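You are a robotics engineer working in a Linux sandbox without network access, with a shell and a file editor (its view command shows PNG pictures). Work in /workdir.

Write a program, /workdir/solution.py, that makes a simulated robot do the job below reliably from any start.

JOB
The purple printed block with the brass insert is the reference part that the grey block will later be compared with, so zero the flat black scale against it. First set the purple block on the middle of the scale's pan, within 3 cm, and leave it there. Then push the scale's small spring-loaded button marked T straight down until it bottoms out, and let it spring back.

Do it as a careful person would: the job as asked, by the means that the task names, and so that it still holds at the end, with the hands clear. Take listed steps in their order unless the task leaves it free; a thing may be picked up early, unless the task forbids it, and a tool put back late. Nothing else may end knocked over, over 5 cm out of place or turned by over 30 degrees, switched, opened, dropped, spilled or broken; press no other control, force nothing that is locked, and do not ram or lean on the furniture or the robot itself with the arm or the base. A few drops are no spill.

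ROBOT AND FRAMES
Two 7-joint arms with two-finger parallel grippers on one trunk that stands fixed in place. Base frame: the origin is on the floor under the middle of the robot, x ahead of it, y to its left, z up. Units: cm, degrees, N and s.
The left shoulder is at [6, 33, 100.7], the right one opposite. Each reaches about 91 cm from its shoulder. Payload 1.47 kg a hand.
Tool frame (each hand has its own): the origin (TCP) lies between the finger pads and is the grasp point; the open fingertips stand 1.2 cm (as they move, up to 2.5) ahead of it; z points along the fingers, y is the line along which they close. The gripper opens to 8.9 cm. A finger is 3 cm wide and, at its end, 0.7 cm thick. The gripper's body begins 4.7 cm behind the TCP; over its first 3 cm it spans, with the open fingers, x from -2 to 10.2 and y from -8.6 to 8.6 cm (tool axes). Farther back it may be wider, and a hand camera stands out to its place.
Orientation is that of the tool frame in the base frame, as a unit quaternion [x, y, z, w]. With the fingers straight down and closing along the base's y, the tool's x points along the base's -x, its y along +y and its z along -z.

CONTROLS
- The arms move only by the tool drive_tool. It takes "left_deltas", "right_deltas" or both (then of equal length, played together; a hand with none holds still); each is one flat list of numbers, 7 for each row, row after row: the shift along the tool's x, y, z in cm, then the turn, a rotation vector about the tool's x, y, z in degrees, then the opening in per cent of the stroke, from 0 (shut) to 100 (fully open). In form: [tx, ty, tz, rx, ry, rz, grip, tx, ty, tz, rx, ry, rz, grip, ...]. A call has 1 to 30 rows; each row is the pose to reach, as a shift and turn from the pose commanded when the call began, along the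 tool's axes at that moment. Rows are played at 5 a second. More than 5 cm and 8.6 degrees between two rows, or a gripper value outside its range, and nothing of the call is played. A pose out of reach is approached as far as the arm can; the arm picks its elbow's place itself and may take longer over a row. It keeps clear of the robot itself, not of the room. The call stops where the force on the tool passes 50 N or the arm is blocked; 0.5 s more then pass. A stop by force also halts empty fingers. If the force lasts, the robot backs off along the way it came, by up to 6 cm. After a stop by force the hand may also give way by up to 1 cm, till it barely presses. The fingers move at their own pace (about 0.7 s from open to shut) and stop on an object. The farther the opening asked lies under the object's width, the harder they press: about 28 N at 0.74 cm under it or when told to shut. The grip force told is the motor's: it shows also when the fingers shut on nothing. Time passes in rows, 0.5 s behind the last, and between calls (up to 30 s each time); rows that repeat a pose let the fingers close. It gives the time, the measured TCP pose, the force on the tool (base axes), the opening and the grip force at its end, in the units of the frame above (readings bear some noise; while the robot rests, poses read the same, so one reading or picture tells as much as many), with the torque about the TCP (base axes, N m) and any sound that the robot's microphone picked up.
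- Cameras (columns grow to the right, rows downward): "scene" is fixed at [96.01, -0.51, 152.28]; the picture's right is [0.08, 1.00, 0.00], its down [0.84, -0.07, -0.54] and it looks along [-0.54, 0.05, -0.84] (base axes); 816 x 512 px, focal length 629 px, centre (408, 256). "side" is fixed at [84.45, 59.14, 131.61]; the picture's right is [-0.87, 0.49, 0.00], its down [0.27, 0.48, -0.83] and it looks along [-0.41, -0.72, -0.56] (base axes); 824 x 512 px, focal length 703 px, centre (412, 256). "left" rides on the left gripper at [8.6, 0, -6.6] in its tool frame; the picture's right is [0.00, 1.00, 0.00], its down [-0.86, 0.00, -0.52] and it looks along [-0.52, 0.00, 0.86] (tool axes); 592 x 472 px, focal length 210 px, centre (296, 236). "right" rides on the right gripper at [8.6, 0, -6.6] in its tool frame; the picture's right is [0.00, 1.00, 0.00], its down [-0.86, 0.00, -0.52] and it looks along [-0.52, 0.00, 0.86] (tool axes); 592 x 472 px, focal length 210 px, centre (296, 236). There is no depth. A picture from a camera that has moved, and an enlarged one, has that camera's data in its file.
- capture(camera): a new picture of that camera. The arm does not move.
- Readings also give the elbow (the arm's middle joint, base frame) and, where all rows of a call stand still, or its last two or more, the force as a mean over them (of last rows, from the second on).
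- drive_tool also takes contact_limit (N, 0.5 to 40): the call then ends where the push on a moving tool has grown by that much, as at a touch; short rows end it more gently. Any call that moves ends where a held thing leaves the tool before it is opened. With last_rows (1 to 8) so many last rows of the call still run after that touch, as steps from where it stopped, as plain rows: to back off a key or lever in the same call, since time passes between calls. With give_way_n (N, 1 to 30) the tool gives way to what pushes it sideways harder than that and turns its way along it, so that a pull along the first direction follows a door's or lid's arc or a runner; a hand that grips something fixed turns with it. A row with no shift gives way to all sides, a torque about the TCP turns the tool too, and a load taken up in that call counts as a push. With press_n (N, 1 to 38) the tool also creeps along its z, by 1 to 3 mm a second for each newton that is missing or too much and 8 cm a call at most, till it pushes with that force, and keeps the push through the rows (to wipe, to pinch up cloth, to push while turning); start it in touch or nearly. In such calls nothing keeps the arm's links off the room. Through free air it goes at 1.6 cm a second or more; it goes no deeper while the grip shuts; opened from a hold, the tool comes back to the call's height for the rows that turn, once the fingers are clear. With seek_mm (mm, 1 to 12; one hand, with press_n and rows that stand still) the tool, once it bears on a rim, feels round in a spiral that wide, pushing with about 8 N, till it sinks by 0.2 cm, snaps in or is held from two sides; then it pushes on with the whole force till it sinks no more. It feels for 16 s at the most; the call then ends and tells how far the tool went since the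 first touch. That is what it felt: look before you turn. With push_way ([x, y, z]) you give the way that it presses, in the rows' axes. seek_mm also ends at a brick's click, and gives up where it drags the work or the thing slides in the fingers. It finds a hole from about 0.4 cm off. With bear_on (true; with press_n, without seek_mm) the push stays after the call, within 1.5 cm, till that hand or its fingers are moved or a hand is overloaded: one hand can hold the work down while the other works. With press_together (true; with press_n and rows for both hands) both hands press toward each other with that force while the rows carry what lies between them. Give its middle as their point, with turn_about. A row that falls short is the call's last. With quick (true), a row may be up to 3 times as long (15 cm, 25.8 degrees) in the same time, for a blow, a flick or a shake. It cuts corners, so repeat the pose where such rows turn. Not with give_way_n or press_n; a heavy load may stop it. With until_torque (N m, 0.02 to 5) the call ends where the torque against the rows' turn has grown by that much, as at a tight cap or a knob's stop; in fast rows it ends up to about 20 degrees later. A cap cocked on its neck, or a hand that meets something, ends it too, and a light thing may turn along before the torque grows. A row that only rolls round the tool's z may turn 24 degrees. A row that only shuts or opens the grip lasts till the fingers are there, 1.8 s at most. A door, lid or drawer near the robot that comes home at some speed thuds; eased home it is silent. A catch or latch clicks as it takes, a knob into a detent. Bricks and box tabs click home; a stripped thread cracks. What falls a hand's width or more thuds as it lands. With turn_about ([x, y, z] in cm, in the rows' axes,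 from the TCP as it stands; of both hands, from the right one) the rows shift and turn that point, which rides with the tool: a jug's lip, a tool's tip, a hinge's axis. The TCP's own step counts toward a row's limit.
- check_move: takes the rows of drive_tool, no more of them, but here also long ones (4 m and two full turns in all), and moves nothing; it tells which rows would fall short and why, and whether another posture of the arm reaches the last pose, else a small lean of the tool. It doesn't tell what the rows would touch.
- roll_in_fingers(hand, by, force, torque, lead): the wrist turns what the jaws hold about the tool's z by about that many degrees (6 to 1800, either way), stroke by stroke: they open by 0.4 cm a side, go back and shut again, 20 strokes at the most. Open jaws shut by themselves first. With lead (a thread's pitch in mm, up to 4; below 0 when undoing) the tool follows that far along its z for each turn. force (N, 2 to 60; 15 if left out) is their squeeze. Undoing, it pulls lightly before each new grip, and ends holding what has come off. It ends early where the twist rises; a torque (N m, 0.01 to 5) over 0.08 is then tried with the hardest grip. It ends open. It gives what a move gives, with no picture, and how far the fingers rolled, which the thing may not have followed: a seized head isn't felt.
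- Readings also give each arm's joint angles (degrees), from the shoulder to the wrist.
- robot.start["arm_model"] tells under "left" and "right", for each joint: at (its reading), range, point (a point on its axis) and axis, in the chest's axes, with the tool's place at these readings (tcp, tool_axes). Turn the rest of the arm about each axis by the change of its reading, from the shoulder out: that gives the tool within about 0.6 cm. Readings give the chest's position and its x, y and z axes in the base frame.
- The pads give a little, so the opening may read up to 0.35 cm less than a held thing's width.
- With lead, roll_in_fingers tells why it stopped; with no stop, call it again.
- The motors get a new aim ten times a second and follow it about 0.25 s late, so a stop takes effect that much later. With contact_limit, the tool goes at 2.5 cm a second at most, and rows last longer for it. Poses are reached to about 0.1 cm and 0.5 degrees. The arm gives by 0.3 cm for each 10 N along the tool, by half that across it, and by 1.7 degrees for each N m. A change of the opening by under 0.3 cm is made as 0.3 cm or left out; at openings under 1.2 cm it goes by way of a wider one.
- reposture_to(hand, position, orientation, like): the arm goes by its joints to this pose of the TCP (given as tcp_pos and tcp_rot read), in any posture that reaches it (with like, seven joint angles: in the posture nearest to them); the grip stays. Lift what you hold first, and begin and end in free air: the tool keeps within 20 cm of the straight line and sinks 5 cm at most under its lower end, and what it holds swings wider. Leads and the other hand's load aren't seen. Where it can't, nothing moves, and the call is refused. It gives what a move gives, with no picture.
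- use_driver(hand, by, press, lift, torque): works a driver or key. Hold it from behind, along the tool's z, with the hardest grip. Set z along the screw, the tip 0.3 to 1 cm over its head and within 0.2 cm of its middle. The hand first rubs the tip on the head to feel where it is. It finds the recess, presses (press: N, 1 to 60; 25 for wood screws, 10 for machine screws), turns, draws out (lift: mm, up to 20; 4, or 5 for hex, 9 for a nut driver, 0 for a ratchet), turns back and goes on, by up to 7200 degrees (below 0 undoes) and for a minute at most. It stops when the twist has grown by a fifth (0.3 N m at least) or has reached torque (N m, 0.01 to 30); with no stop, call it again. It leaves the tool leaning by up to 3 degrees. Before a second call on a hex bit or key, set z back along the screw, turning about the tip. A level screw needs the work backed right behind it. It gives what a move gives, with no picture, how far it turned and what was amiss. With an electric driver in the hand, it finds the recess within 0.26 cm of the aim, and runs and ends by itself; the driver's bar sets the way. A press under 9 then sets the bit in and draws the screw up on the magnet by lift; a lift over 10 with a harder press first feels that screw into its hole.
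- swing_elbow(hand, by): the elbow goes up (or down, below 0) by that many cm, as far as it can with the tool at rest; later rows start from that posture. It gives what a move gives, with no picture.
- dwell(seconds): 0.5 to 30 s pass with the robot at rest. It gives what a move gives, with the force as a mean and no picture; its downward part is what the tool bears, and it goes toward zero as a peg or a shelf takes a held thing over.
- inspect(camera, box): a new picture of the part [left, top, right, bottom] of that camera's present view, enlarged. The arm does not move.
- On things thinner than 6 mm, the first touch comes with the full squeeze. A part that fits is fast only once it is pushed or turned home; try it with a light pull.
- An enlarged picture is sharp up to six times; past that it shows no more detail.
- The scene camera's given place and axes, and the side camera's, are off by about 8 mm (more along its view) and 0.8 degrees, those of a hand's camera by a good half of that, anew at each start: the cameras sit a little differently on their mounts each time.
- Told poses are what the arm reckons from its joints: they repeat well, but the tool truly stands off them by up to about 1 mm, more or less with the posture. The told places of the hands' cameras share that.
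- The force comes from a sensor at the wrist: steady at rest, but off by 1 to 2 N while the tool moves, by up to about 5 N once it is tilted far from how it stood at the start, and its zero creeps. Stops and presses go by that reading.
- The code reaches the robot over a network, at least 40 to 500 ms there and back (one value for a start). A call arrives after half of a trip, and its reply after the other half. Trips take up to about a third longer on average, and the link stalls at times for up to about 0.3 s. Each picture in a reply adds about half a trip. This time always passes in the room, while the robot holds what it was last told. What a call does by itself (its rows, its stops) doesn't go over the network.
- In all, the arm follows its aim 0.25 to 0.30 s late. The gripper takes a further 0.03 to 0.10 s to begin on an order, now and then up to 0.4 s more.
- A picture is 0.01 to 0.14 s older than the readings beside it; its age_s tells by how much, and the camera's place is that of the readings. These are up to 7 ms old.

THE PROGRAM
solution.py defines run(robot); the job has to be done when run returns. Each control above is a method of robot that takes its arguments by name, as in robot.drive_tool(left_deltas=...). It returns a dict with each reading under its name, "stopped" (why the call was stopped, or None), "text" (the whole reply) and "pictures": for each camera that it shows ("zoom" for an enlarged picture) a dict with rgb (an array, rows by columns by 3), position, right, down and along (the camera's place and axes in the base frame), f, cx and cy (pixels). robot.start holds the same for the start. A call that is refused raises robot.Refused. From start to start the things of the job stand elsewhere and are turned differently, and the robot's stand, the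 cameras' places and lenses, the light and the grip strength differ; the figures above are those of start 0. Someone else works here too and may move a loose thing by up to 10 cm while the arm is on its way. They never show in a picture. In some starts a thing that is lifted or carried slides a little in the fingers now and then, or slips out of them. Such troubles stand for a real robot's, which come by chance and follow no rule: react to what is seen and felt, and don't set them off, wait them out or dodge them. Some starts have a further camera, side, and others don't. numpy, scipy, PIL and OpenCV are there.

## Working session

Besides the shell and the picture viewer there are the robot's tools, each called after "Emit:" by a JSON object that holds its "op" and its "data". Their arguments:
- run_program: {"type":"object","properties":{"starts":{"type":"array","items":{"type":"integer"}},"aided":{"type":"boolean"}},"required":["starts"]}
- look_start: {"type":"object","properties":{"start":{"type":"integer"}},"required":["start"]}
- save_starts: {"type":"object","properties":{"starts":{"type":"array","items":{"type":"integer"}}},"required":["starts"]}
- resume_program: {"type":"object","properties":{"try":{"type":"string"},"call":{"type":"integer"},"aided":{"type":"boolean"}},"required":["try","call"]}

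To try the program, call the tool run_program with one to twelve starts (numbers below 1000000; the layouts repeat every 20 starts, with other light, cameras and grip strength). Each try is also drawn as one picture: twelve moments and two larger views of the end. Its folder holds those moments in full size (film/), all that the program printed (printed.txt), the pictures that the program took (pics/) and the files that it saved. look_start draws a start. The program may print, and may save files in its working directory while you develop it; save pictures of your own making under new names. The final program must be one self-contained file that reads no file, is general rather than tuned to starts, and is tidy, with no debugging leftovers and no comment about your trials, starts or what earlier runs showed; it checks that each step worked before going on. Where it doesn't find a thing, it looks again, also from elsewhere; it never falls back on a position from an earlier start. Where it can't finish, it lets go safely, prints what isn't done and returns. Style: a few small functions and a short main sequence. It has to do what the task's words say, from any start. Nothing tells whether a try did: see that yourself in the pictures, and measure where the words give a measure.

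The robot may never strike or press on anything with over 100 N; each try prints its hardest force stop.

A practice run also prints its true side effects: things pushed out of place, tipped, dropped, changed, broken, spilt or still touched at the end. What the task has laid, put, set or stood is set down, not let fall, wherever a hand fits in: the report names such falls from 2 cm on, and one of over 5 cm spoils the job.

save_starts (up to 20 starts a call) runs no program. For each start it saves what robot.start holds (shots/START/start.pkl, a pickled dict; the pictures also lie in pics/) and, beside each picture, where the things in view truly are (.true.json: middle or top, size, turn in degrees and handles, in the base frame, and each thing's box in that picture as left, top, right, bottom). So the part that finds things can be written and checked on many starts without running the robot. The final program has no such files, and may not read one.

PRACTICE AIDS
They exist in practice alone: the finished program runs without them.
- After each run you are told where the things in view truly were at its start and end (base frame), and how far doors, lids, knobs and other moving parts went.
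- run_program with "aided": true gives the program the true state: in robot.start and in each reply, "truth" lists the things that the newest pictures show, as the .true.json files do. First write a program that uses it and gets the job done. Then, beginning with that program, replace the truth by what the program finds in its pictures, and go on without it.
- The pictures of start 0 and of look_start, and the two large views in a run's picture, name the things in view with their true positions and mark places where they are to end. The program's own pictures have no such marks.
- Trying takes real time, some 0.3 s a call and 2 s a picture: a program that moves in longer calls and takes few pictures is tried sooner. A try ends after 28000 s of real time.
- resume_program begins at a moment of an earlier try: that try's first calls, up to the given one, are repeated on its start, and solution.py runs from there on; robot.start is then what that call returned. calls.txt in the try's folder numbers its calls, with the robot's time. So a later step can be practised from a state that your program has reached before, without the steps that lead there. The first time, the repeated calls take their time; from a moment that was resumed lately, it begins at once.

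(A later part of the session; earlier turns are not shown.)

```bash
cd /workdir && cat main.py
```

```text
"""Set the purple block on the middle of the scale's pan, then zero the scale with its T button.

Units are cm, degrees and N. A thing's place is [x, y, z, yaw] in the base frame: the block's lies
in the middle of its underside, the scale's in the middle of its display, with x toward the pan.
A hand's heading is the way its camera sticks out; its tilt leans the fingers that same way.
"""
from itertools import chain, product

import cv2
import numpy as np
from scipy.optimize import least_squares
from scipy.spatial.transform import Rotation

BLOCK = np.array([3.8, 3.8, 2.0])
DISPLAY_LONG, DISPLAY_SHORT = 6.0, 2.4
BUTTON, PAN = (0, -5.5, 0.3), (10.4, 0, 0)              # from the scale's place
SCALE_MIDDLE, SCALE_HALF, SCALE_HEIGHT = (8.6, 0), (11.0, 8.5), 1.8
BUTTON_TRAVEL, PUSH = 0.2, 8.0

STROKE, GRASP_GAP = 8.9, 6.2
TIP_SHUT, TIP_AT_GRASP_GAP, FINGER_WIDTH = 2.4, 2.0, 3.0  # tips: how far ahead of the TCP
PADS, IN_VIEW = (0, 0, 1.2), (2.5, 0, 9.3)              # in the tool frame
WRIST_BACK, WRIST_ASIDE, WRIST_REACH = 24.7, 7.6, 62.0
HOVER, CARRY = 9.0, 4.0                                 # empty TCP, carried block: over the bench
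UP = np.array([0, 0, 1.0])


class Unfinished(Exception):
    """The job can't go on."""


# ---------------------------------------------------------------- geometry

def wrap(angle, period=360):
    return (angle + period / 2) % period - period / 2


def apart(a, b):
    return np.hypot(a[0] - b[0], a[1] - b[1])


def to_base(place, points):
    return Rotation.from_euler("z", place[3], degrees=True).apply(points) + place[:3]


def tool_frame(heading, tilt):
    return Rotation.from_euler("ZYX", [heading, -tilt, 180], degrees=True)


def off_scale(scale, points):
    """How far points lie outside the scale's outline; below 0 inside it."""
    local = (points - scale[:3]) @ Rotation.from_euler("z", scale[3], degrees=True).as_matrix()
    return (np.abs(local[..., :2] - SCALE_MIDDLE) - SCALE_HALF).max(-1)


def camera_axes(pic):
    return np.array([pic["right"], pic["down"], pic["along"]])


def project(pic, points):
    seen = (points - pic["position"]) @ camera_axes(pic).T
    return seen[..., :2] / seen[..., 2:] * pic["f"] + [pic["cx"] - 0.5, pic["cy"] - 0.5]


def rays(pic, pixels):
    """The lines of sight through pixels, each as long as it takes to sink by 1 cm."""
    flat = (pixels - np.array([pic["cx"] - 0.5, pic["cy"] - 0.5])) / pic["f"]
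    sight = np.c_[flat, np.ones(len(flat))] @ camera_axes(pic)
    return sight / np.maximum(-sight[:, 2:], 1e-3)


def top_view(pic, place, half_x, half_y, step):
    """The level patch round a place as seen from above (x up, y left), and its pixels' x and y."""
    x, y = np.meshgrid(np.arange(half_x, -half_x - step / 2, -step),
                       np.arange(half_y, -half_y - step / 2, -step), indexing="ij")
    pixels = project(pic, to_base(place, np.c_[x.ravel(), y.ravel(), np.zeros(x.size)]))
    pixels = pixels.reshape(*x.shape, 2).astype(np.float32)
    return cv2.remap(pic["rgb"], pixels, None, cv2.INTER_LINEAR), x, y


# ---------------------------------------------------------------- seeing

def outlines(mask, shortest):
    found = cv2.findContours(mask.astype(np.uint8), cv2.RETR_LIST, cv2.CHAIN_APPROX_NONE)[0]
    return [outline[:, 0] for outline in found if len(outline) >= shortest]


def display_place(pic, outline):
    """Where a bright outline lies if it has the display's shape; its size gives the distance."""
    flat = (rays(pic, outline)[:, :2] * 100).astype(np.float32)
    middle, (long, short), yaw = cv2.minAreaRect(flat)
    if long >= short:
        yaw += 90
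    short, long = sorted([long, short])
    if short < 1 or abs(long / short * DISPLAY_SHORT / DISPLAY_LONG - 1) > 0.12:
        return None
    if cv2.contourArea(flat) < 0.85 * long * short:
        return None
    drop = 100 * (DISPLAY_LONG + DISPLAY_SHORT) / (long + short)
    return np.r_[pic["position"] + drop * np.r_[np.array(middle) / 100, -1], yaw]


def t_likeness(pic, scale):
    """How well the spot where this scale has its button matches a white T."""
    patch, x, y = top_view(pic, np.r_[to_base(scale, BUTTON), scale[3]], 1.0, 1.0, 0.05)
    strokes = cv2.morphologyEx(patch[..., 1], cv2.MORPH_TOPHAT, np.ones((11, 11), np.uint8))
    letter = (abs(x) < 0.46) & ((abs(y) < 0.11) | ((x > 0.24) & (abs(y) < 0.41)))
    blur = 0.6 * np.linalg.norm(scale[:3] - pic["position"]) / pic["f"] / 0.05
    letter = cv2.GaussianBlur(255 * letter.astype(np.uint8), (0, 0), blur + 0.5)[8:-8, 8:-8]
    return cv2.matchTemplate(strokes, letter, cv2.TM_CCOEFF_NORMED).max()


def find_scale(pic):
    """The scale's place from its display and the T beside it, or None."""
    found = []
    for level in range(50, 240, 15):
        for outline in outlines(pic["rgb"][..., 1] > level, 50):
            place = display_place(pic, outline)
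            if place is not None and 8 < pic["position"][2] - place[2] < 110:
                found += [(t_likeness(pic, p), p) for p in (place, place + [0, 0, 0, 180])]
    found = sorted((f for f in found if f[0] > 0.7), key=lambda f: -f[0])
    if not found:
        return None
    best = found[0][1]
    offsets = [np.r_[p[:3] - best[:3], wrap(p[3] - best[3])] for _, p in found if apart(p, best) < 3]
    return best + np.median(offsets, axis=0)


def fit_block(pic, outline, floor):
    """The place of the block on that floor which best fills an outline, and the misfit in cm."""
    angles = np.radians(np.arange(0, 360, 10))
    ways = np.array([np.cos(angles), np.sin(angles)])
    extent = (outline @ ways).max(0) + 0.3
    corners = np.array(list(product((-0.5, 0.5), (-0.5, 0.5), (0, 1)))) * BLOCK
    guess = pic["position"] + rays(pic, outline).mean(0) * (pic["position"][2] - floor - BLOCK[2] / 2)
    pixel = np.linalg.norm(guess - pic["position"]) / pic["f"]

    def misfit(q):
        drawn = project(pic, to_base(np.array([q[0], q[1], floor, q[2]]), corners))
        return ((drawn @ ways).max(0) - extent) * pixel

    fit = min((least_squares(misfit, [*guess[:2], yaw], x_scale=[1, 1, 30], max_nfev=20)
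               for yaw in (0, 30, 60)), key=lambda f: f.cost)
    return np.array([*fit.x[:2], floor, fit.x[2]]), np.sqrt(np.mean(fit.fun ** 2))


def purple_outlines(pic):
    """The outlines of compact purple patches, from faint (in glare or shade) to strong."""
    rgb = cv2.GaussianBlur(pic["rgb"], (3, 3), 0)
    hue = cv2.cvtColor(rgb, cv2.COLOR_RGB2HSV)[..., 0]
    strength = cv2.subtract(rgb[..., 2], rgb[..., 1]) * ((hue > 118) & (hue < 165))
    for level in (9, 14, 22, 35):
        mask = cv2.morphologyEx((strength > level).astype(np.uint8), cv2.MORPH_OPEN, np.ones((3, 3), np.uint8))
        for outline in outlines(mask, 40):
            patch = cv2.fillPoly(np.zeros_like(mask), [outline], 1) > 0
            if patch.sum() > 0.75 * cv2.contourArea(cv2.convexHull(outline)) and np.percentile(strength[patch], 75) > 30:
                yield outline


def find_block(pic, scale):
    """The purple block's place, on the bench or on the scale, or None."""
    fits = []
    for outline in purple_outlines(pic):
        block, misfit = fit_block(pic, outline, scale[2])
        if off_scale(scale, block[:3]) > 0:
            block, misfit = fit_block(pic, outline, scale[2] - SCALE_HEIGHT)
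        if misfit < 0.35 and apart(block, scale) < 60:
            fits.append((misfit, block))
    return min(fits, key=lambda f: f[0])[1] if fits else None


def shows_zero(pic, scale):
    """Whether the display holds just two signs, of which the first is hollow: "0 g"."""
    patch, x, y = top_view(pic, scale, DISPLAY_SHORT / 2 - 0.15, DISPLAY_LONG / 2 - 0.2, 0.04)
    grey = cv2.GaussianBlur(patch[..., 1], (3, 3), 0)
    shade = cv2.morphologyEx(grey, cv2.MORPH_BLACKHAT, np.ones((13, 13), np.uint8))
    ink = cv2.threshold(shade, 0, 1, cv2.THRESH_OTSU)[1]
    _, _, signs, _ = cv2.connectedComponentsWithStats(ink)
    signs = sorted(tuple(s) for s in signs[1:] if s[4] > 40)
    if len(signs) != 2:
        return False
    left, top, width, height, _ = signs[0]
    return not ink[top + height // 3:top + 2 * height // 3, left + width // 2].any()


def crowding(pic, block, scale):
    """From 0 to 1: how much stands where the fingers come down, closing along the block's y or x.

    On the bench that is the scale and whatever has sharp edges; on the scale, only its button.
    """
    patch, x, y = top_view(pic, block + [0, 0, BLOCK[2], 0], 7, 7, 0.1)
    points = to_base(block, np.c_[x.ravel(), y.ravel(), np.zeros(x.size)]).reshape(*x.shape, 3)
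    steps = cv2.morphologyEx(cv2.medianBlur(patch, 3), cv2.MORPH_GRADIENT, np.ones((3, 3), np.uint8))
    taken = np.interp(steps.max(-1), (50, 110), (0, 1))
    taken[off_scale(scale, points) < 0] = off_scale(scale, block[:3]) > 0
    taken[np.linalg.norm((points - to_base(scale, BUTTON))[..., :2], axis=-1) < 1] = 1
    taken[np.maximum(abs(x), abs(y)) < BLOCK[0] / 2 + 0.7] = 0
    aside = [np.maximum(abs(a) - FINGER_WIDTH / 2, abs(b) - GRASP_GAP / 2 - 1) for a, b in ((x, y), (y, x))]
    return [(taken * np.interp(distance, (0, 1), (1, 0))).max() for distance in aside]


# ---------------------------------------------------------------- moving

class Hand:
    """One arm, moved along straight lines; only one hand at a time is over the bench."""

    def __init__(self, robot, name):
        self.robot, self.name, self.reply = robot, name, robot.start
        self.side = 1 if name == "left" else -1
        self.shoulder = np.add(robot.start["chest position"], robot.start["arm_model"][name]["point"][0])
        self.gap, self.other = STROKE, None
        self.parked = self.unfolded = False
        self.camera_error = None

    def read(self, what):
        return np.array(self.reply[f"{self.name}_{what}"])

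    def rotation(self):
        return Rotation.from_quat(self.read("tcp_rot"))

    def angles(self):
        """Heading and tilt; the heading runs over the turn that this wrist can make."""
        axes = self.rotation().as_matrix()
        heading = np.degrees(np.arctan2(axes[0, 1], -axes[1, 1]))
        return wrap(heading + 10 * self.side) - 10 * self.side, np.degrees(np.arcsin(axes[2, 0]))

    def bearing(self, point):
        return np.degrees(np.arctan2(point[1] - self.shoulder[1], point[0] - self.shoulder[0]))

    def spare_reach(self, position, heading, tilt):
        """How much farther from the shoulder a pose could lie; below 0 it is out of reach."""
        fingers = tool_frame(heading, tilt).apply(UP)
        wrist = position - WRIST_BACK * fingers - self.shoulder
        along = wrist @ fingers
        return WRIST_REACH - np.hypot(along, np.linalg.norm(wrist - along * fingers) - WRIST_ASIDE)

    def drive(self, rows, **options):
        """Play rows of shift and turn; tells whether they ran to their end."""
        flat = [float(v) for row in rows for v in (*row, 100 * self.gap / STROKE)]
        self.reply = self.robot.drive_tool(**{f"{self.name}_deltas": flat}, **options)
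        return not self.reply["stopped"]

    def move(self, position, heading=None, tilt=None, step=3.0, **options):
        start = np.r_[self.read("tcp_pos"), self.angles()]
        goal = np.r_[position, start[3:] if heading is None else (heading, tilt)]
        way = goal - start
        count = int(max(np.linalg.norm(way[:3]) / step, np.linalg.norm(way[3:]) / 7.5)) + 1
        poses = list(np.linspace(start, goal, count + 1)[1:]) + [goal]
        for first in range(0, len(poses), 30):
            here, back = self.read("tcp_pos"), self.rotation().inv()
            rows = [(*back.apply(p[:3] - here), *(back * tool_frame(*p[3:])).as_rotvec(degrees=True))
                    for p in poses[first:first + 30]]
            if not self.drive(rows, **options):
                return False
        return True

    def move_to_height(self, z, **options):
        return self.move([*self.read("tcp_pos")[:2], z], **options)

    def grip(self, gap):
        self.gap = gap
        self.drive([np.zeros(6)] * 3)

    def park(self):
        if not self.parked:
            self.move_to_height(max(self.read("tcp_pos")[2], self.shoulder[2] - 5))
            self.parked = self.move(self.shoulder + [42, 21 * self.side, 2], self.angles()[0], 0)
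            self.unfolded = False

    def unfold(self):
        """Come out in front with the elbow up and all joints far from their limits."""
        try:
            self.reply = self.robot.reposture_to(
                hand=self.name, position=(self.shoulder + [48, -15 * self.side, 0]).tolist(),
                orientation=tool_frame(-17 * self.side, 0).as_quat().tolist(), like=[25, 5, -8, 108, 0, 67, 0])
        except self.robot.Refused:
            pass  # straight moves from the present posture will have to do
        self.parked, self.unfolded = False, True

    def travel(self, position, heading, tilt):
        """Go through free air to a pose, or as far toward it as the arm reaches."""
        self.other.park()
        if not self.unfolded:
            self.unfold()
        short = min(self.spare_reach(position, heading, tilt), 0)
        position = to_base(np.r_[position, self.bearing(position)], (short, 0, 0))
        if not self.move(position, heading, tilt):
            raise Unfinished(f"the {self.name} arm was stopped: {self.reply['stopped']}")

    def is_over(self, position):
        return apart(self.read("tcp_pos"), position) < 0.5

    def picture(self, close_up=False):
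        """The hand camera's view, or its middle at twice the size, with its place corrected."""
        if close_up:
            height, width = self.robot.start["pictures"][self.name]["rgb"].shape[:2]
            box = [width // 4, height // 6, 3 * width // 4, 2 * height // 3]
            pic = self.robot.inspect(camera=self.name, box=box)["pictures"]["zoom"]
        else:
            pic = self.robot.capture(camera=self.name)["pictures"][self.name]
        if self.camera_error is None:
            return pic
        return {**pic, "position": pic["position"] - self.rotation().apply(self.camera_error)}


def over(point, tool_point, heading, tilt):
    """The pose that brings a point of the tool frame onto a point of the room."""
    return point - tool_frame(heading, tilt).apply(tool_point), heading, tilt


# ---------------------------------------------------------------- looking

def sightings(hand, find):
    """Where the cameras see a thing: as they stand, then with each hand high over the bench."""
    def pictures():
        yield hand.picture()
        for camera in hand.robot.start["pictures"]:
            if camera != hand.name:
                yield hand.robot.capture(camera=camera)["pictures"][camera]
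        for looker, inward in product((hand, hand.other), (40, 15)):
            looker.travel(looker.shoulder + [48, -inward * looker.side, 0], -20 * looker.side, 20)
            yield looker.picture()

    return (place for place in map(find, pictures()) if place is not None)


def scale_views(eye, scale):
    """Look at the display from one side after another; gives the views that show it clearly."""
    for turn, tilt in ((0, 0), (-60, 0), (-45, 30), (0, 30), (45, 30), (60, 0)):
        panel = to_base(scale, np.multiply(BUTTON, 0.4))
        eye.travel(*over(panel, IN_VIEW, eye.bearing(panel) + turn, tilt))
        pic = eye.picture(close_up=True)
        seen = find_scale(pic)
        if seen is not None:
            scale = seen
            yield scale, pic


def camera_error(eye, scale):
    """How far the hand's camera is off its told place, in the tool frame; None if views disagree.

    The error turns with the hand while the scale stays, so a fit over views tells them apart.
    """
    views = [(seen[:3], eye.rotation().as_matrix()) for seen, _ in scale_views(eye, scale)]
    if len(views) < 2:
        return None
    small_error = np.c_[np.zeros((3, 3)), 0.15 * np.eye(3)]
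    model = np.vstack([np.c_[np.eye(3), axes] for _, axes in views] + [small_error])
    seen = np.concatenate([place for place, _ in views] + [np.zeros(3)])
    fit = np.linalg.lstsq(model, seen, rcond=None)[0]
    return fit[3:] if np.abs(model @ fit - seen).max() < 0.5 else None


def look_at_scale(eye, last_seen):
    """The scale's place from close by, and whether it shows zero."""
    for guess in chain([last_seen], sightings(eye, find_scale)):
        if eye.camera_error is None:
            eye.camera_error = camera_error(eye, guess)
        if eye.camera_error is not None:
            for scale, pic in scale_views(eye, guess):
                return scale, shows_zero(pic, scale)
    raise Unfinished("the scale was not found")


def look_at_block(eye, scale):
    """The block's place from close above it, and how crowded it is round it."""
    for guess in sightings(eye, lambda pic: find_block(pic, scale)):
        for shift in ((0, 0, 0), (0, 6, 0), (0, -6, 0), (4, 0, 0)):
            eye.travel(*over(guess[:3] + BLOCK[2] * UP, np.add(IN_VIEW, shift), eye.bearing(guess), 20))
            pic = eye.picture()
            block = find_block(pic, scale)
            if block is not None:
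                if apart(block, guess) < 3:
                    return block, crowding(pic, block, scale)
                guess = block
    raise Unfinished("the purple block was not found")


# ---------------------------------------------------------------- the job's steps

def plan_transfer(hands, block, crowded, scale, blocked):
    """The hand, its pose at the block and its pose over the pan, as upright and free as can be.

    A hand that reaches the block but not the pan's middle leaves it on its own side of the
    pan, for the other hand to take on.
    """
    pan, plans = to_base(scale, PAN), []
    for hand, quarter, tilt, short in product(hands, range(4), (0, 10, 20, 30), (0, 5.5)):
        twist = wrap(block[3] + 90 * quarter - hand.bearing(block))
        goal = to_base(np.r_[pan, hand.bearing(pan)], (-short, 0, 0))
        take = over(block[:3] + BLOCK[2] / 2 * UP, PADS, hand.bearing(block) + twist, tilt)
        leave = over(goal + BLOCK[2] / 2 * UP, PADS, hand.bearing(goal), tilt)
        if abs(twist) < 100 and apart(goal, block) > 1 and min(hand.spare_reach(*take), hand.spare_reach(*leave)) > 0:
            cost = (tilt + abs(twist) / 10 + 15 * hand.parked + 15 * short + 200 * crowded[quarter % 2]
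                    + 300 * sum(abs(wrap(take[1] - heading, 180)) < 30 for heading in blocked))
            plans.append((cost, hand, take, leave))
    if not plans:
        raise Unfinished("the purple block or the pan is out of reach")
    return min(plans, key=lambda plan: plan[0])[1:]


def holds_block(hand):
    return abs(hand.read("finger_gap") - BLOCK[0]) < 0.6 and hand.read("grasp_force") > 5


def pick_up(hand, block, scale, take, blocked):
    """Grip the block by its sides, just over what it stands on; tells whether it is held."""
    position, heading, tilt = take
    hand.gap = GRASP_GAP
    hand.travel([*position[:2], block[2] + HOVER], heading, tilt)
    seen = find_block(hand.picture(), scale)
    if seen is not None and (apart(seen, block) > 2 or abs(wrap(seen[3] - block[3], 90)) > 20):
        return False
    lean = np.radians(tilt)
    touch = block[2] + TIP_AT_GRASP_GAP * np.cos(lean) + FINGER_WIDTH / 2 * np.sin(lean)
    hand.move([*position[:2], touch + 3.8], heading, tilt)
    if hand.is_over(position):
        hand.move_to_height(touch - 1.2, step=0.25, contact_limit=3)
    height = hand.read("tcp_pos")[2]
    if height > touch + 1 + SCALE_HEIGHT * (0 < off_scale(scale, block[:3]) < 1.8):
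        blocked.append(heading)
        return False
    hand.move_to_height(height + 0.7)
    hand.grip(0)
    return holds_block(hand)


def bring_block(hands, block, crowded, scale, blocked):
    """Carry the block low to the pan and lower it till it bears; ends with the hand open and raised."""
    hand, take, (position, heading, tilt) = plan_transfer(hands, block, crowded, scale, blocked)
    if pick_up(hand, block, scale, take, blocked):
        on_bench = hand.read("tcp_pos")[2] - (block[2] - (scale[2] - SCALE_HEIGHT))
        try:
            if hand.move_to_height(on_bench + CARRY, step=1.0) and holds_block(hand):
                hand.move([*position[:2], on_bench + CARRY], heading, tilt, step=2.0)
        finally:
            if holds_block(hand):
                hand.move_to_height(on_bench - 0.5, step=0.2, contact_limit=3)
    if hand.gap == 0 and hand.read("finger_gap") > 1:
        hand.grip(GRASP_GAP)
    hand.move_to_height(scale[2] + HOVER)
    hand.grip(STROKE)


def push_button(hand, scale):
    """Push T straight down with the shut fingertips; tells whether it was felt to bottom out."""
    button = to_base(scale, BUTTON)
    bottom, heading = button[2] - BUTTON_TRAVEL + TIP_SHUT, hand.bearing(button)
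    hand.gap = 0
    hand.travel([*button[:2], bottom + 6], heading, 0)
    hand.grip(0)
    hand.move([*button[:2], bottom + 1.8], heading, 0, step=1.5)
    if not hand.is_over(button):
        raise Unfinished("the T button is out of reach")
    free = hand.read("ft_force")[2]
    touched = not hand.move([*button[:2], bottom - 1], heading, 0, step=0.15, contact_limit=3)
    pushed = False
    if touched and abs(hand.read("tcp_pos")[2] - bottom) < 1:
        hand.drive([np.zeros(6)] * 8, press_n=PUSH)
        pushed = hand.read("ft_force")[2] - free > 0.7 * PUSH
    hand.move_to_height(scale[2] + HOVER, step=1.5)
    hand.grip(STROKE)
    return pushed


def run(robot):
    hands = left, right = Hand(robot, "left"), Hand(robot, "right")
    left.other, right.other = right, left
    blocked, placed, pushed = [], False, False
    try:
        scale = next(sightings(left, find_scale), None)
        if scale is None:
            raise Unfinished("the scale was not found")
        eye = min(hands, key=lambda hand: apart(hand.shoulder, scale))
        for _ in range(12):
            scale, zero = look_at_scale(eye, scale)
            block, crowded = look_at_block(eye, scale)
            placed = apart(block, to_base(scale, PAN)) < 2
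            if not placed:
                pushed = False
                bring_block(hands, block, crowded, scale, blocked)
            elif not (pushed and zero):
                pushed = push_button(eye, look_at_scale(eye, scale)[0])
            else:
                print("Done: the purple block is on the middle of the pan and the scale shows zero.")
                break
        else:
            raise Unfinished("too many tries failed")
    except (Unfinished, robot.Refused) as reason:
        print(f"Not done: {'zeroing the scale' if placed else 'placing the block, zeroing the scale'} ({reason}).")
    for hand in hands:
        hand.park()
```

```bash
cd /workdir && cat harness.py inject.py && ls runs runs/005_start9 && cat runs/005_start9/log.txt | cut -c1-260
```

```text
# ======== development logging (not part of the final program)
_run = run
np.set_printoptions(precision=2, suppress=True, linewidth=200)
_T = {}
def _fmt(v):
    if isinstance(v, Hand): return v.name
    if isinstance(v, dict): return 'pic'
    if isinstance(v, (tuple, list)): return '(' + ', '.join(_fmt(a) for a in v) + ')'
    if isinstance(v, (float, np.floating)): return '%.2f' % v
    return str(v)
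def _log(name):
    f = globals()[name]
    def g(*a, **k):
        r = f(*a, **k)
        print('   ', name, '->', _fmt(r))
        return r
    globals()[name] = g
for _n in ['find_scale', 'find_block', 'crowding', 'shows_zero', 'camera_error', 'plan_transfer', 'pick_up', 'push_button']:
    _log(_n)
class _Robot:
    def __init__(s, r): s.r = r; s.start = r.start; s.Refused = r.Refused; s.n = 0
    def __getattr__(s, name):
        f = getattr(s.r, name)
        def g(**k):
            r = f(**k); s.n += 1
            if name == 'reposture_to': print(s.n, 'reposture', r['time'], r[k['hand']+'_tcp_pos'], r[k['hand']+'_joint angles'], r['stopped'])
            if name == 'drive_tool':
                h = 'left' if 'left_deltas' in k else 'right'
                print(f"{s.n:3d} t{r['time']} {h[0]} n{len(k[h+'_deltas'])//7} {r[h+'_tcp_pos']} F{r[h+'_ft_force']} g{r[h+'_finger_gap']}/{r[h+'_grasp_force']} j{[int(a) for a in r[h+'_joint angles']]}", (r['stopped'] or '')[:70], r.get('sound', ''))
            for t in r.get('truth', []):
                if t['name'] in ('kitchen scale', 'printed block') or 'tare' in t['name']:
                    key = (t['name'], tuple(t['centre'][:2]), t.get('yaw'), t.get('tilt'))
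                    if key not in _T:
                        _T[key] = 1; print('      TRUTH', t['name'], t['centre'], t.get('yaw'), t.get('tilt'))
            return r
        return g
def run(robot):
    import sys, io
    buf = io.StringIO(); out = sys.stdout; sys.stdout = buf
    try: _run(_Robot(robot))
    finally:
        sys.stdout = out; open('log.txt', 'w').write(buf.getvalue())
        print('\n'.join(l for l in buf.getvalue().splitlines() if any(w in l for w in ('one:', 'left the tool', 'DROP', 'push_button', 'pick_up')))[-900:])

# ======== development only: let go of the block over the scale's edge, to practise the recovery
_rng = np.random.default_rng()
_S = {'drops': 0}
_move, _bring = Hand.move, bring_block
def bring_block(hands, block, crowded, scale, blocked):
    _S['scale'] = scale
    return _bring(hands, block, crowded, scale, blocked)
def _inject(self, position, heading=None, tilt=None, step=3.0, **o):
    if step == 2.0 and _S['drops'] < 4:
        _S['drops'] += 1
        off = _rng.uniform(-0.8, 1.6)
        p = to_base(_S['scale'], (_rng.uniform(5, 10), -8.5 - off, 0))
        head = heading + _rng.uniform(-45, 30)
        q = over(p, PADS, head, tilt)[0]
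        _move(self, [q[0], q[1], position[2]], head, tilt, step)
        self.grip(GRASP_GAP)
        r = self.robot.capture(camera='scene')
        print('DROP %.1f' % off, [(t['centre'], t['yaw'], t['tilt']) for t in r.get('truth', []) if t['name'] == 'printed block' and apart(t['centre'], p) < 9])
        return False
    return _move(self, position, heading, tilt, step, **o)
Hand.move = _inject
runs:
002_start0
003_start0
004_start0
004_start1
004_start13
004_start15
005_start1
005_start15
005_start9

runs/005_start9:
calls.txt
film
film.png
log.txt
pics
printed.txt
solution.py
      TRUTH printed block [58.6, -9.8, 76.0] 0.0 0
      TRUTH kitchen scale tare button [59.4, -0.5, 76.9] None None
      TRUTH kitchen scale [68.0, 5.0, 75.9] -90.0 0
      TRUTH printed block [65.0, -30.0, 76.0] -90.0 0
    find_scale -> [ 59.99   5.33  76.81 359.99]
  2 t1.3 r n2 [47.37, -18.98, 98.31] F[0.1, 0.1, -0.1] g8.89/0.1 j[74, -11, -52, 121, -10, 65, -153]  
  3 t4.5 r n13 [47.99, -53.99, 102.69] F[-0.2, 0.2, -0.1] g8.89/0.2 j[76, -48, -73, 105, -45, 91, -171]  
4 reposture 8.5 [53.97, 17.98, 100.72] [17.9, 5.1, -0.5, 104.2, 0.0, 70.7, 0.2] None
  5 t10.9 l n8 [57.88, 4.29, 86.23] F[-0.2, 0.2, -0.1] g8.89/0.0 j[29, 29, 0, 94, 0, 55, 0]  
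    find_scale -> [59.11  4.87 76.79  0.34]
  7 t13.7 l n10 [59.11, 5.23, 86.23] F[-0.4, 0.1, -0.4] g8.89/0.1 j[19, 30, 10, 92, -6, 56, -58]  
    find_scale -> [59.25  5.25 76.62  0.15]
  9 t15.7 l n6 [57.42, 9.57, 83.57] F[0.3, -0.1, -0.1] g8.89/0.0 j[-6, 22, 27, 120, 35, 26, -86]  
    find_scale -> None
 11 t18.1 l n8 [53.35, 6.41, 83.51] F[0.3, -0.5, -0.1] g8.89/0.0 j[39, 15, -6, 136, 26, -1, -21]  
    find_scale -> None
 13 t20.4 l n7 [52.7, 1.17, 83.58] F[-0.4, 0.2, -0.1] g8.89/0.0 j[101, 43, -63, 120, 26, 24, 43]  
    find_scale -> [59.32  4.67 76.38  0.26]
 15 t22.3 l n6 [57.16, 1.31, 85.74] F[-0.4, 0.2, -0.3] g8.89/0.0 j[69, 42, -49, 90, 35, 64, 41]  
    find_scale -> None
    camera_error -> [-0.32  0.24 -0.01]
 17 t24.9 l n9 [57.89, 4.33, 86.26] F[0.0, 0.0, -0.2] g8.89/0.1 j[61, 36, -40, 93, 26, 59, -16]  
    find_scale -> [59.5   4.91 76.76  0.35]
    shows_zero -> True
    find_block -> [58.79 -9.63 74.96 90.61]
 20 t27.0 l n5 [54.4, -6.19, 84.77] F[-0.2, -0.2, -0.1] g8.89/0.0 j[71, 31, -34, 108, 33, 28, -22]  
    find_block -> [58.68 -9.94 74.96 89.81]
    crowding -> (0.00, 0.72)
    plan_transfer -> (left, ([58.68 -9.73 77.14], -90.19, 10), ([69.71  5.06 78.94], -23.69, 10))
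 22 t29.9 l n9 [58.71, -9.75, 83.99] F[0.2, 0.7, 0.1] g6.19/0.0 j[50, 46, -19, 75, 26, 57, -67]  
      TRUTH printed block [68.5, -8.8, 76.0] 2.0 0
    find_block -> [68.49 -8.94 74.96  1.37]
    pick_up -> False
 24 t31.1 l n2 [58.73, -9.73, 85.81] F[-0.1, 0.0, -0.1] g6.19/0.0 j[50, 44, -20, 74, 26, 59, -66]  
 25 t32.5 l n3 [58.71, -9.74, 85.8] F[0.1, 0.1, 0.1] g8.89/0.1 j[50, 44, -20, 74, 26, 59, -66]  
 26 t35.2 l n10 [57.41, 3.96, 86.14] F[-0.1, 0.2, 0.2] g8.89/0.1 j[61, 35, -40, 94, 26, 59, -16]  
    find_scale -> [59.49  4.92 76.79  0.35]
    shows_zero -> True
    find_block -> None
    find_block -> [67.71 -9.37 74.99  4.19]
 30 t37.4 l n5 [63.09, -6.25, 84.84] F[-0.2, 0.0, 0.1] g8.89/0.0 j[59, 42, -32, 88, 34, 36, -20]  
    find_block -> [68.76 -9.14 74.99  1.77]
    crowding -> (1.00, 0.90)
    plan_transfer -> (left, ([68.74 -8.54 77.03], -88.23, 30), ([69.34  5.23 78.83], -23.68, 30))
 32 t40.1 l n9 [68.78, -8.51, 84.07] F[0.4, 0.5, 0.0] g6.19/0.1 j[31, 57, -7, 58, 39, 55, -80]  
    find_block -> [68.57 -9.06 74.99  1.69]
 34 t41.5 l n2 [68.69, -8.59, 81.22] F[0.0, 0.0, 0.0] g6.19/0.1 j[30, 59, -5, 58, 40, 53, -82]  
 35 t45.5 l n21 [68.74, -8.55, 77.57] F[-0.1, -0.1, 0.8] g6.19/0.3 j[29, 63, -4, 57, 40, 50, -84] stopped in row 17 (left hand): the force on the tool changed by as muc 
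 36 t46.5 l n2 [68.73, -8.56, 78.24] F[0.3, -0.1, 0.0] g6.19/0.1 j[29, 62, -4, 58, 40, 50, -84]  
 37 t48.1 l n3 [68.74, -8.56, 78.25] F[0.0, 0.0, 0.1] g3.8/26.1 j[29, 62, -4, 58, 40, 50, -84]  
      TRUTH printed block [68.7, -8.9, 76.0] 2.0 0
    pick_up -> True
 38 t50.0 l n6 [68.74, -8.6, 82.28] F[0.2, 0.3, -0.3] g3.8/25.5 j[29, 58, -5, 58, 39, 53, -81]  
      TRUTH printed block [68.8, -8.9, 80.1] 2.0 0
 39 t52.6 l n10 [69.31, 5.28, 82.26] F[-0.1, 0.2, -0.2] g3.8/25.6 j[49, 42, -27, 98, 47, 17, -32]  
      TRUTH printed block [69.6, 5.2, 80.0] 67.0 0
 40 t56.1 l n24 [69.28, 5.25, 80.05] F[0.1, 0.5, 0.7] g3.8/26.2 j[46, 44, -23, 98, 49, 14, -35] stopped in row 14 (left hand): the force on the tool changed by as muc 
      TRUTH printed block [69.6, 5.1, 77.8] 67.0 0
 41 t57.5 l n3 [69.28, 5.24, 80.06] F[-0.2, 0.4, 0.2] g6.19/0.1 j[47, 44, -24, 97, 48, 15, -34]  
 42 t58.8 l n3 [69.23, 5.23, 85.79] F[0.0, 0.4, -0.2] g6.19/0.0 j[51, 38, -30, 98, 42, 21, -28]  
 43 t60.2 l n3 [69.24, 5.23, 85.79] F[0.1, 0.2, -0.1] g8.89/0.1 j[51, 38, -30, 98, 42, 21, -28]  
 44 t62.2 l n6 [57.32, 4.0, 86.14] F[-0.3, 0.2, 0.1] g8.89/0.0 j[61, 35, -39, 95, 25, 58, -15]  
    find_scale -> [59.48  4.9  76.73  0.31]
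    shows_zero -> False
    find_block -> [69.47  5.04 76.73 67.01]
 47 t64.0 l n4 [64.45, 7.3, 86.66] F[-0.1, 0.2, 0.1] g8.89/0.0 j[56, 32, -36, 104, 33, 32, -22]  
    find_block -> None
 49 t65.5 l n3 [66.85, 12.72, 86.59] F[-0.1, 0.2, 0.0] g8.89/0.1 j[50, 33, -36, 103, 36, 34, -30]  
    find_block -> [ 69.78   5.09  76.73 -22.85]
    crowding -> (0.00, 0.00)
 51 t67.7 l n6 [57.27, 3.94, 86.16] F[-0.3, 0.3, 0.1] g8.89/0.0 j[60, 34, -37, 94, 23, 58, -14]  
    find_scale -> [59.48  4.92 76.73  0.34]
    shows_zero -> False
 53 t69.1 l n3 [59.5, -0.61, 85.19] F[-0.3, 0.1, -0.1] g0.0/21.1 j[57, 43, -35, 81, 26, 63, -14]  
 54 t70.4 l n3 [59.5, -0.62, 85.21] F[-0.3, 0.1, 0.0] g0.0/20.9 j[57, 43, -35, 81, 26, 63, -14]  
 55 t71.8 l n4 [59.51, -0.58, 81.05] F[-0.2, 0.2, 0.0] g0.0/21.0 j[56, 46, -33, 83, 28, 58, -15]  
 56 t75.4 l n20 [59.56, -0.63, 79.35] F[-0.1, 0.2, 1.7] g0.0/20.4 j[56, 47, -32, 83, 28, 56, -15] stopped in row 15 (left hand): the force on the tool changed by as muc 
 57 t77.6 l n8 [59.52, -0.62, 79.29] F[-3.2, 1.9, 7.7] g0.0/20.3 j[55, 47, -32, 83, 28, 56, -15]  
 58 t79.5 l n6 [59.59, -0.61, 85.39] F[0.0, 0.3, -0.4] g0.0/20.9 j[56, 43, -33, 81, 24, 63, -13]  
 59 t81.3 l n3 [59.58, -0.57, 85.3] F[-0.2, 0.2, -0.1] g8.89/0.0 j[56, 43, -33, 81, 24, 63, -13]  
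    push_button -> True
 60 t82.5 l n3 [57.21, 3.95, 86.11] F[-0.2, 0.1, -0.2] g8.89/0.0 j[59, 33, -36, 95, 22, 58, -14]  
    find_scale -> [59.48  4.91 76.74  0.35]
    shows_zero -> True
    find_block -> [ 69.44   5.05  76.74 -23.19]
 63 t84.5 l n4 [64.48, 7.27, 86.69] F[0.1, 0.0, 0.1] g8.89/0.1 j[56, 32, -36, 104, 32, 32, -21]  
    find_block -> None
 65 t85.9 l n3 [66.79, 12.74, 86.6] F[0.2, 0.2, 0.2] g8.89/0.0 j[48, 31, -33, 103, 34, 32, -28]  
    find_block -> [69.79  5.07 76.74 66.07]
    crowding -> (0.00, 0.00)
Done: the purple block is on the middle of the pan and the scale shows zero.
 67 t87.8 l n5 [66.8, 12.75, 95.67] F[-0.1, 0.4, 0.1] g8.89/0.0 j[53, 25, -41, 98, 27, 43, -22]  
 68 t91.8 l n17 [48.11, 53.95, 102.96] F[-0.1, 0.5, -0.1] g8.89/0.1 j[41, -4, -66, 108, -4, 73, -46]  
```

```bash
cd /workdir && ls runs/005_start9/pics | head -60; cat mont.py; grep -h "camera_error\|find_" runs/005_start1/log.txt | head -40; echo; grep -h "camera_error\|find_" runs/005_start15/log.txt | head -40
```

```text
000_left.json
000_left.png
000_right.json
000_right.png
000_scene.json
000_scene.png
000_side.json
000_side.png
001_left.json
001_left.png
007_zoom.json
007_zoom.png
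010_zoom.json
010_zoom.png
012_zoom.json
012_zoom.png
014_zoom.json
014_zoom.png
017_zoom.json
017_zoom.png
019_zoom.json
019_zoom.png
021_zoom.json
021_zoom.png
022_left.json
022_left.png
025_left.json
025_left.png
027_left.json
027_left.png
032_zoom.json
032_zoom.png
033_left.json
033_left.png
034_scene.json
034_scene.png
036_left.json
036_left.png
038_left.json
038_left.png
054_zoom.json
054_zoom.png
055_left.json
055_left.png
058_left.json
058_left.png
060_left.json
060_left.png
062_zoom.json
062_zoom.png
074_zoom.json
074_zoom.png
075_left.json
075_left.png
077_left.json
077_left.png
079_left.json
079_left.png
import sys
from PIL import Image, ImageDraw
def mont(files,out,cols,w):
    ims=[Image.open(f).convert('RGB') for f in files]
    h=max(int(im.height*w/im.width) for im in ims)
    rows=(len(ims)+cols-1)//cols
    M=Image.new('RGB',(cols*w,rows*h))
    for k,(im,f) in enumerate(zip(ims,files)):
        im=im.resize((w,int(im.height*w/im.width)),Image.LANCZOS)
        ImageDraw.Draw(im).text((3,3),f[-40:],fill=(255,255,0))
        M.paste(im,((k%cols)*w,(k//cols)*h))
    M.save(out)
if __name__=='__main__':
    mont(sys.argv[4:],sys.argv[1],int(sys.argv[2]),int(sys.argv[3]))
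    find_scale -> [64.17 10.05 77.76  0.01]
    find_scale -> [64.26 10.27 77.18  0.28]
    find_scale -> [64.64 10.29 77.    0.22]
    find_scale -> None
    find_scale -> None
    find_scale -> None
    find_scale -> None
    camera_error -> [-0.3 -0.2  0. ]
    find_scale -> [64.46  9.99 77.15  0.34]
    find_block -> None
    find_block -> [ 59.86 -23.56  75.35   7.13]
    find_block -> [ 61.45 -22.33  75.35   8.41]
    find_block -> [ 61.54 -22.38  75.35   7.8 ]
    find_scale -> [64.46 10.   77.13  0.22]
    find_block -> [ 74.91  10.06  77.13 -18.22]
    find_block -> [ 75.04  10.04  77.13 -17.35]
    find_scale -> [64.45 10.01 77.12  0.33]
    find_scale -> [64.43 10.   77.12  0.39]
    find_block -> [74.9  10.06 77.12 72.01]
    find_block -> [ 75.04  10.06  77.12 -17.8 ]

    find_scale -> [53.68 15.5  77.75  0.17]
    find_scale -> [ 54.78  14.37  77.76 359.92]
    find_scale -> [ 54.1   14.31  77.71 359.94]
    find_scale -> None
    find_scale -> [ 54.31  14.51  77.8  359.88]
    find_scale -> [ 54.59  14.58  77.68 359.87]
    find_scale -> None
    camera_error -> [ 0.47  0.33 -0.72]
    find_scale -> [ 54.42  14.81  76.93 359.87]
    find_block -> None
    find_block -> [60.3   2.67 75.13 71.29]
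    find_block -> [ 59.93   0.91  75.13 -20.56]
    find_block -> [59.8   0.97 75.13 71.07]
    find_scale -> [ 54.45  14.83  76.94 359.87]
    find_block -> None
    find_block -> [65.12 16.64 76.94 72.59]
    find_block -> [64.82 14.67 76.94 72.91]
    find_scale -> [ 54.45  14.8   76.94 359.87]
    find_scale -> [ 54.43  14.79  76.93 359.85]
    find_block -> None
    find_block -> [65.12 16.65 76.93 72.59]
    find_block -> [ 64.8   14.67  76.93 -17.23]
```

View /workdir/runs/005_start9/film.png

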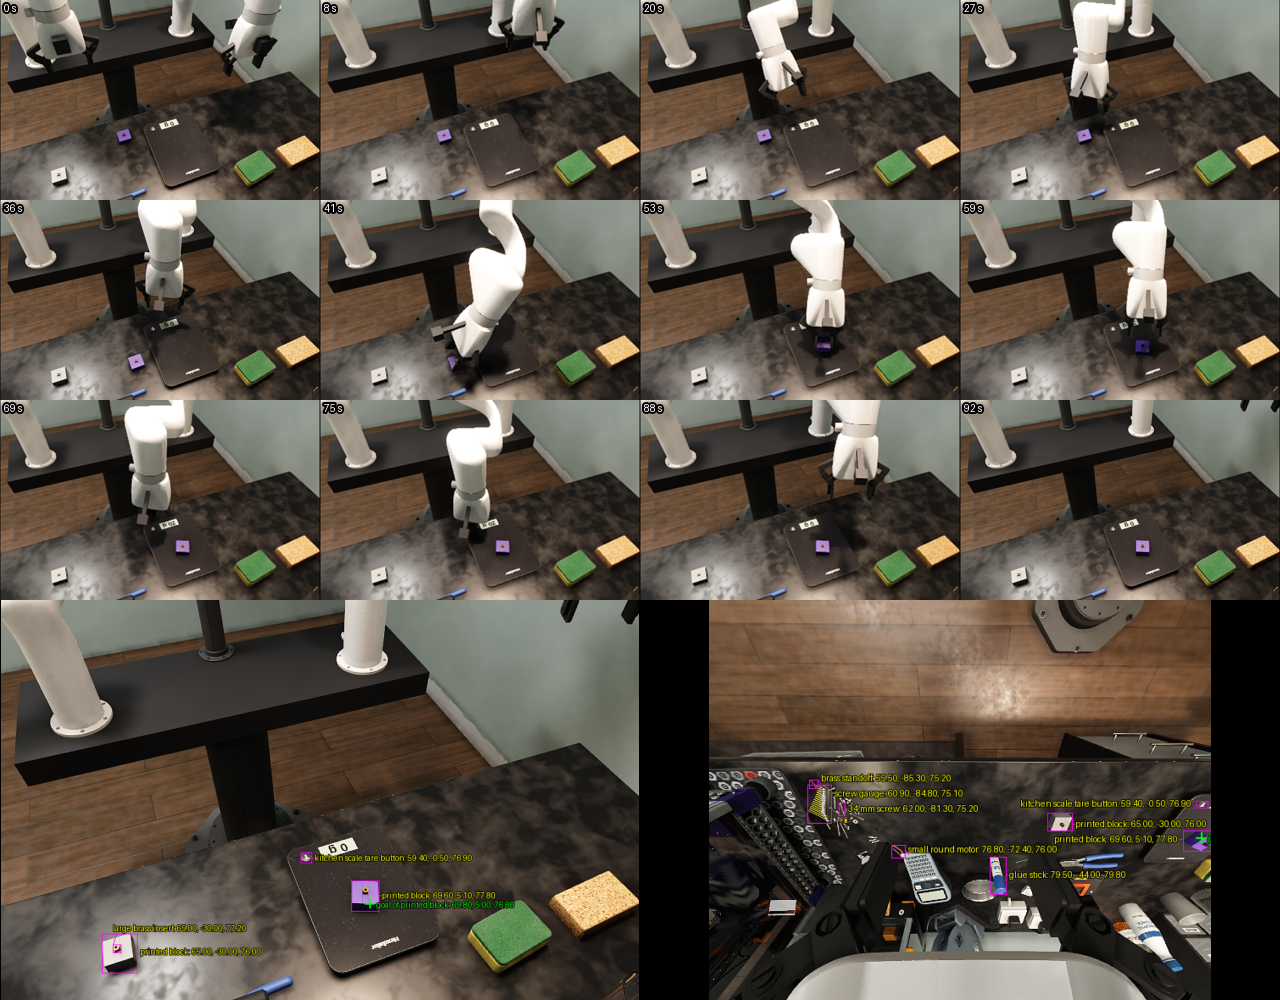

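```bash
cd /workdir && P=runs/005_start9/pics; Q=runs/005_start1/pics; ls $Q | grep zoom.png | head -7; python3 mont.py /tmp/m.png 4 400 $P/007_zoom.png $P/010_zoom.png $P/012_zoom.png $P/014_zoom.png $P/017_zoom.png $P/019_zoom.png $P/058_left.png $P/060_left.png $(ls $Q/*zoom.png | head -6) $P/033_left.png
```

```text
007_zoom.png
010_zoom.png
012_zoom.png
015_zoom.png
017_zoom.png
020_zoom.png
022_zoom.png
```

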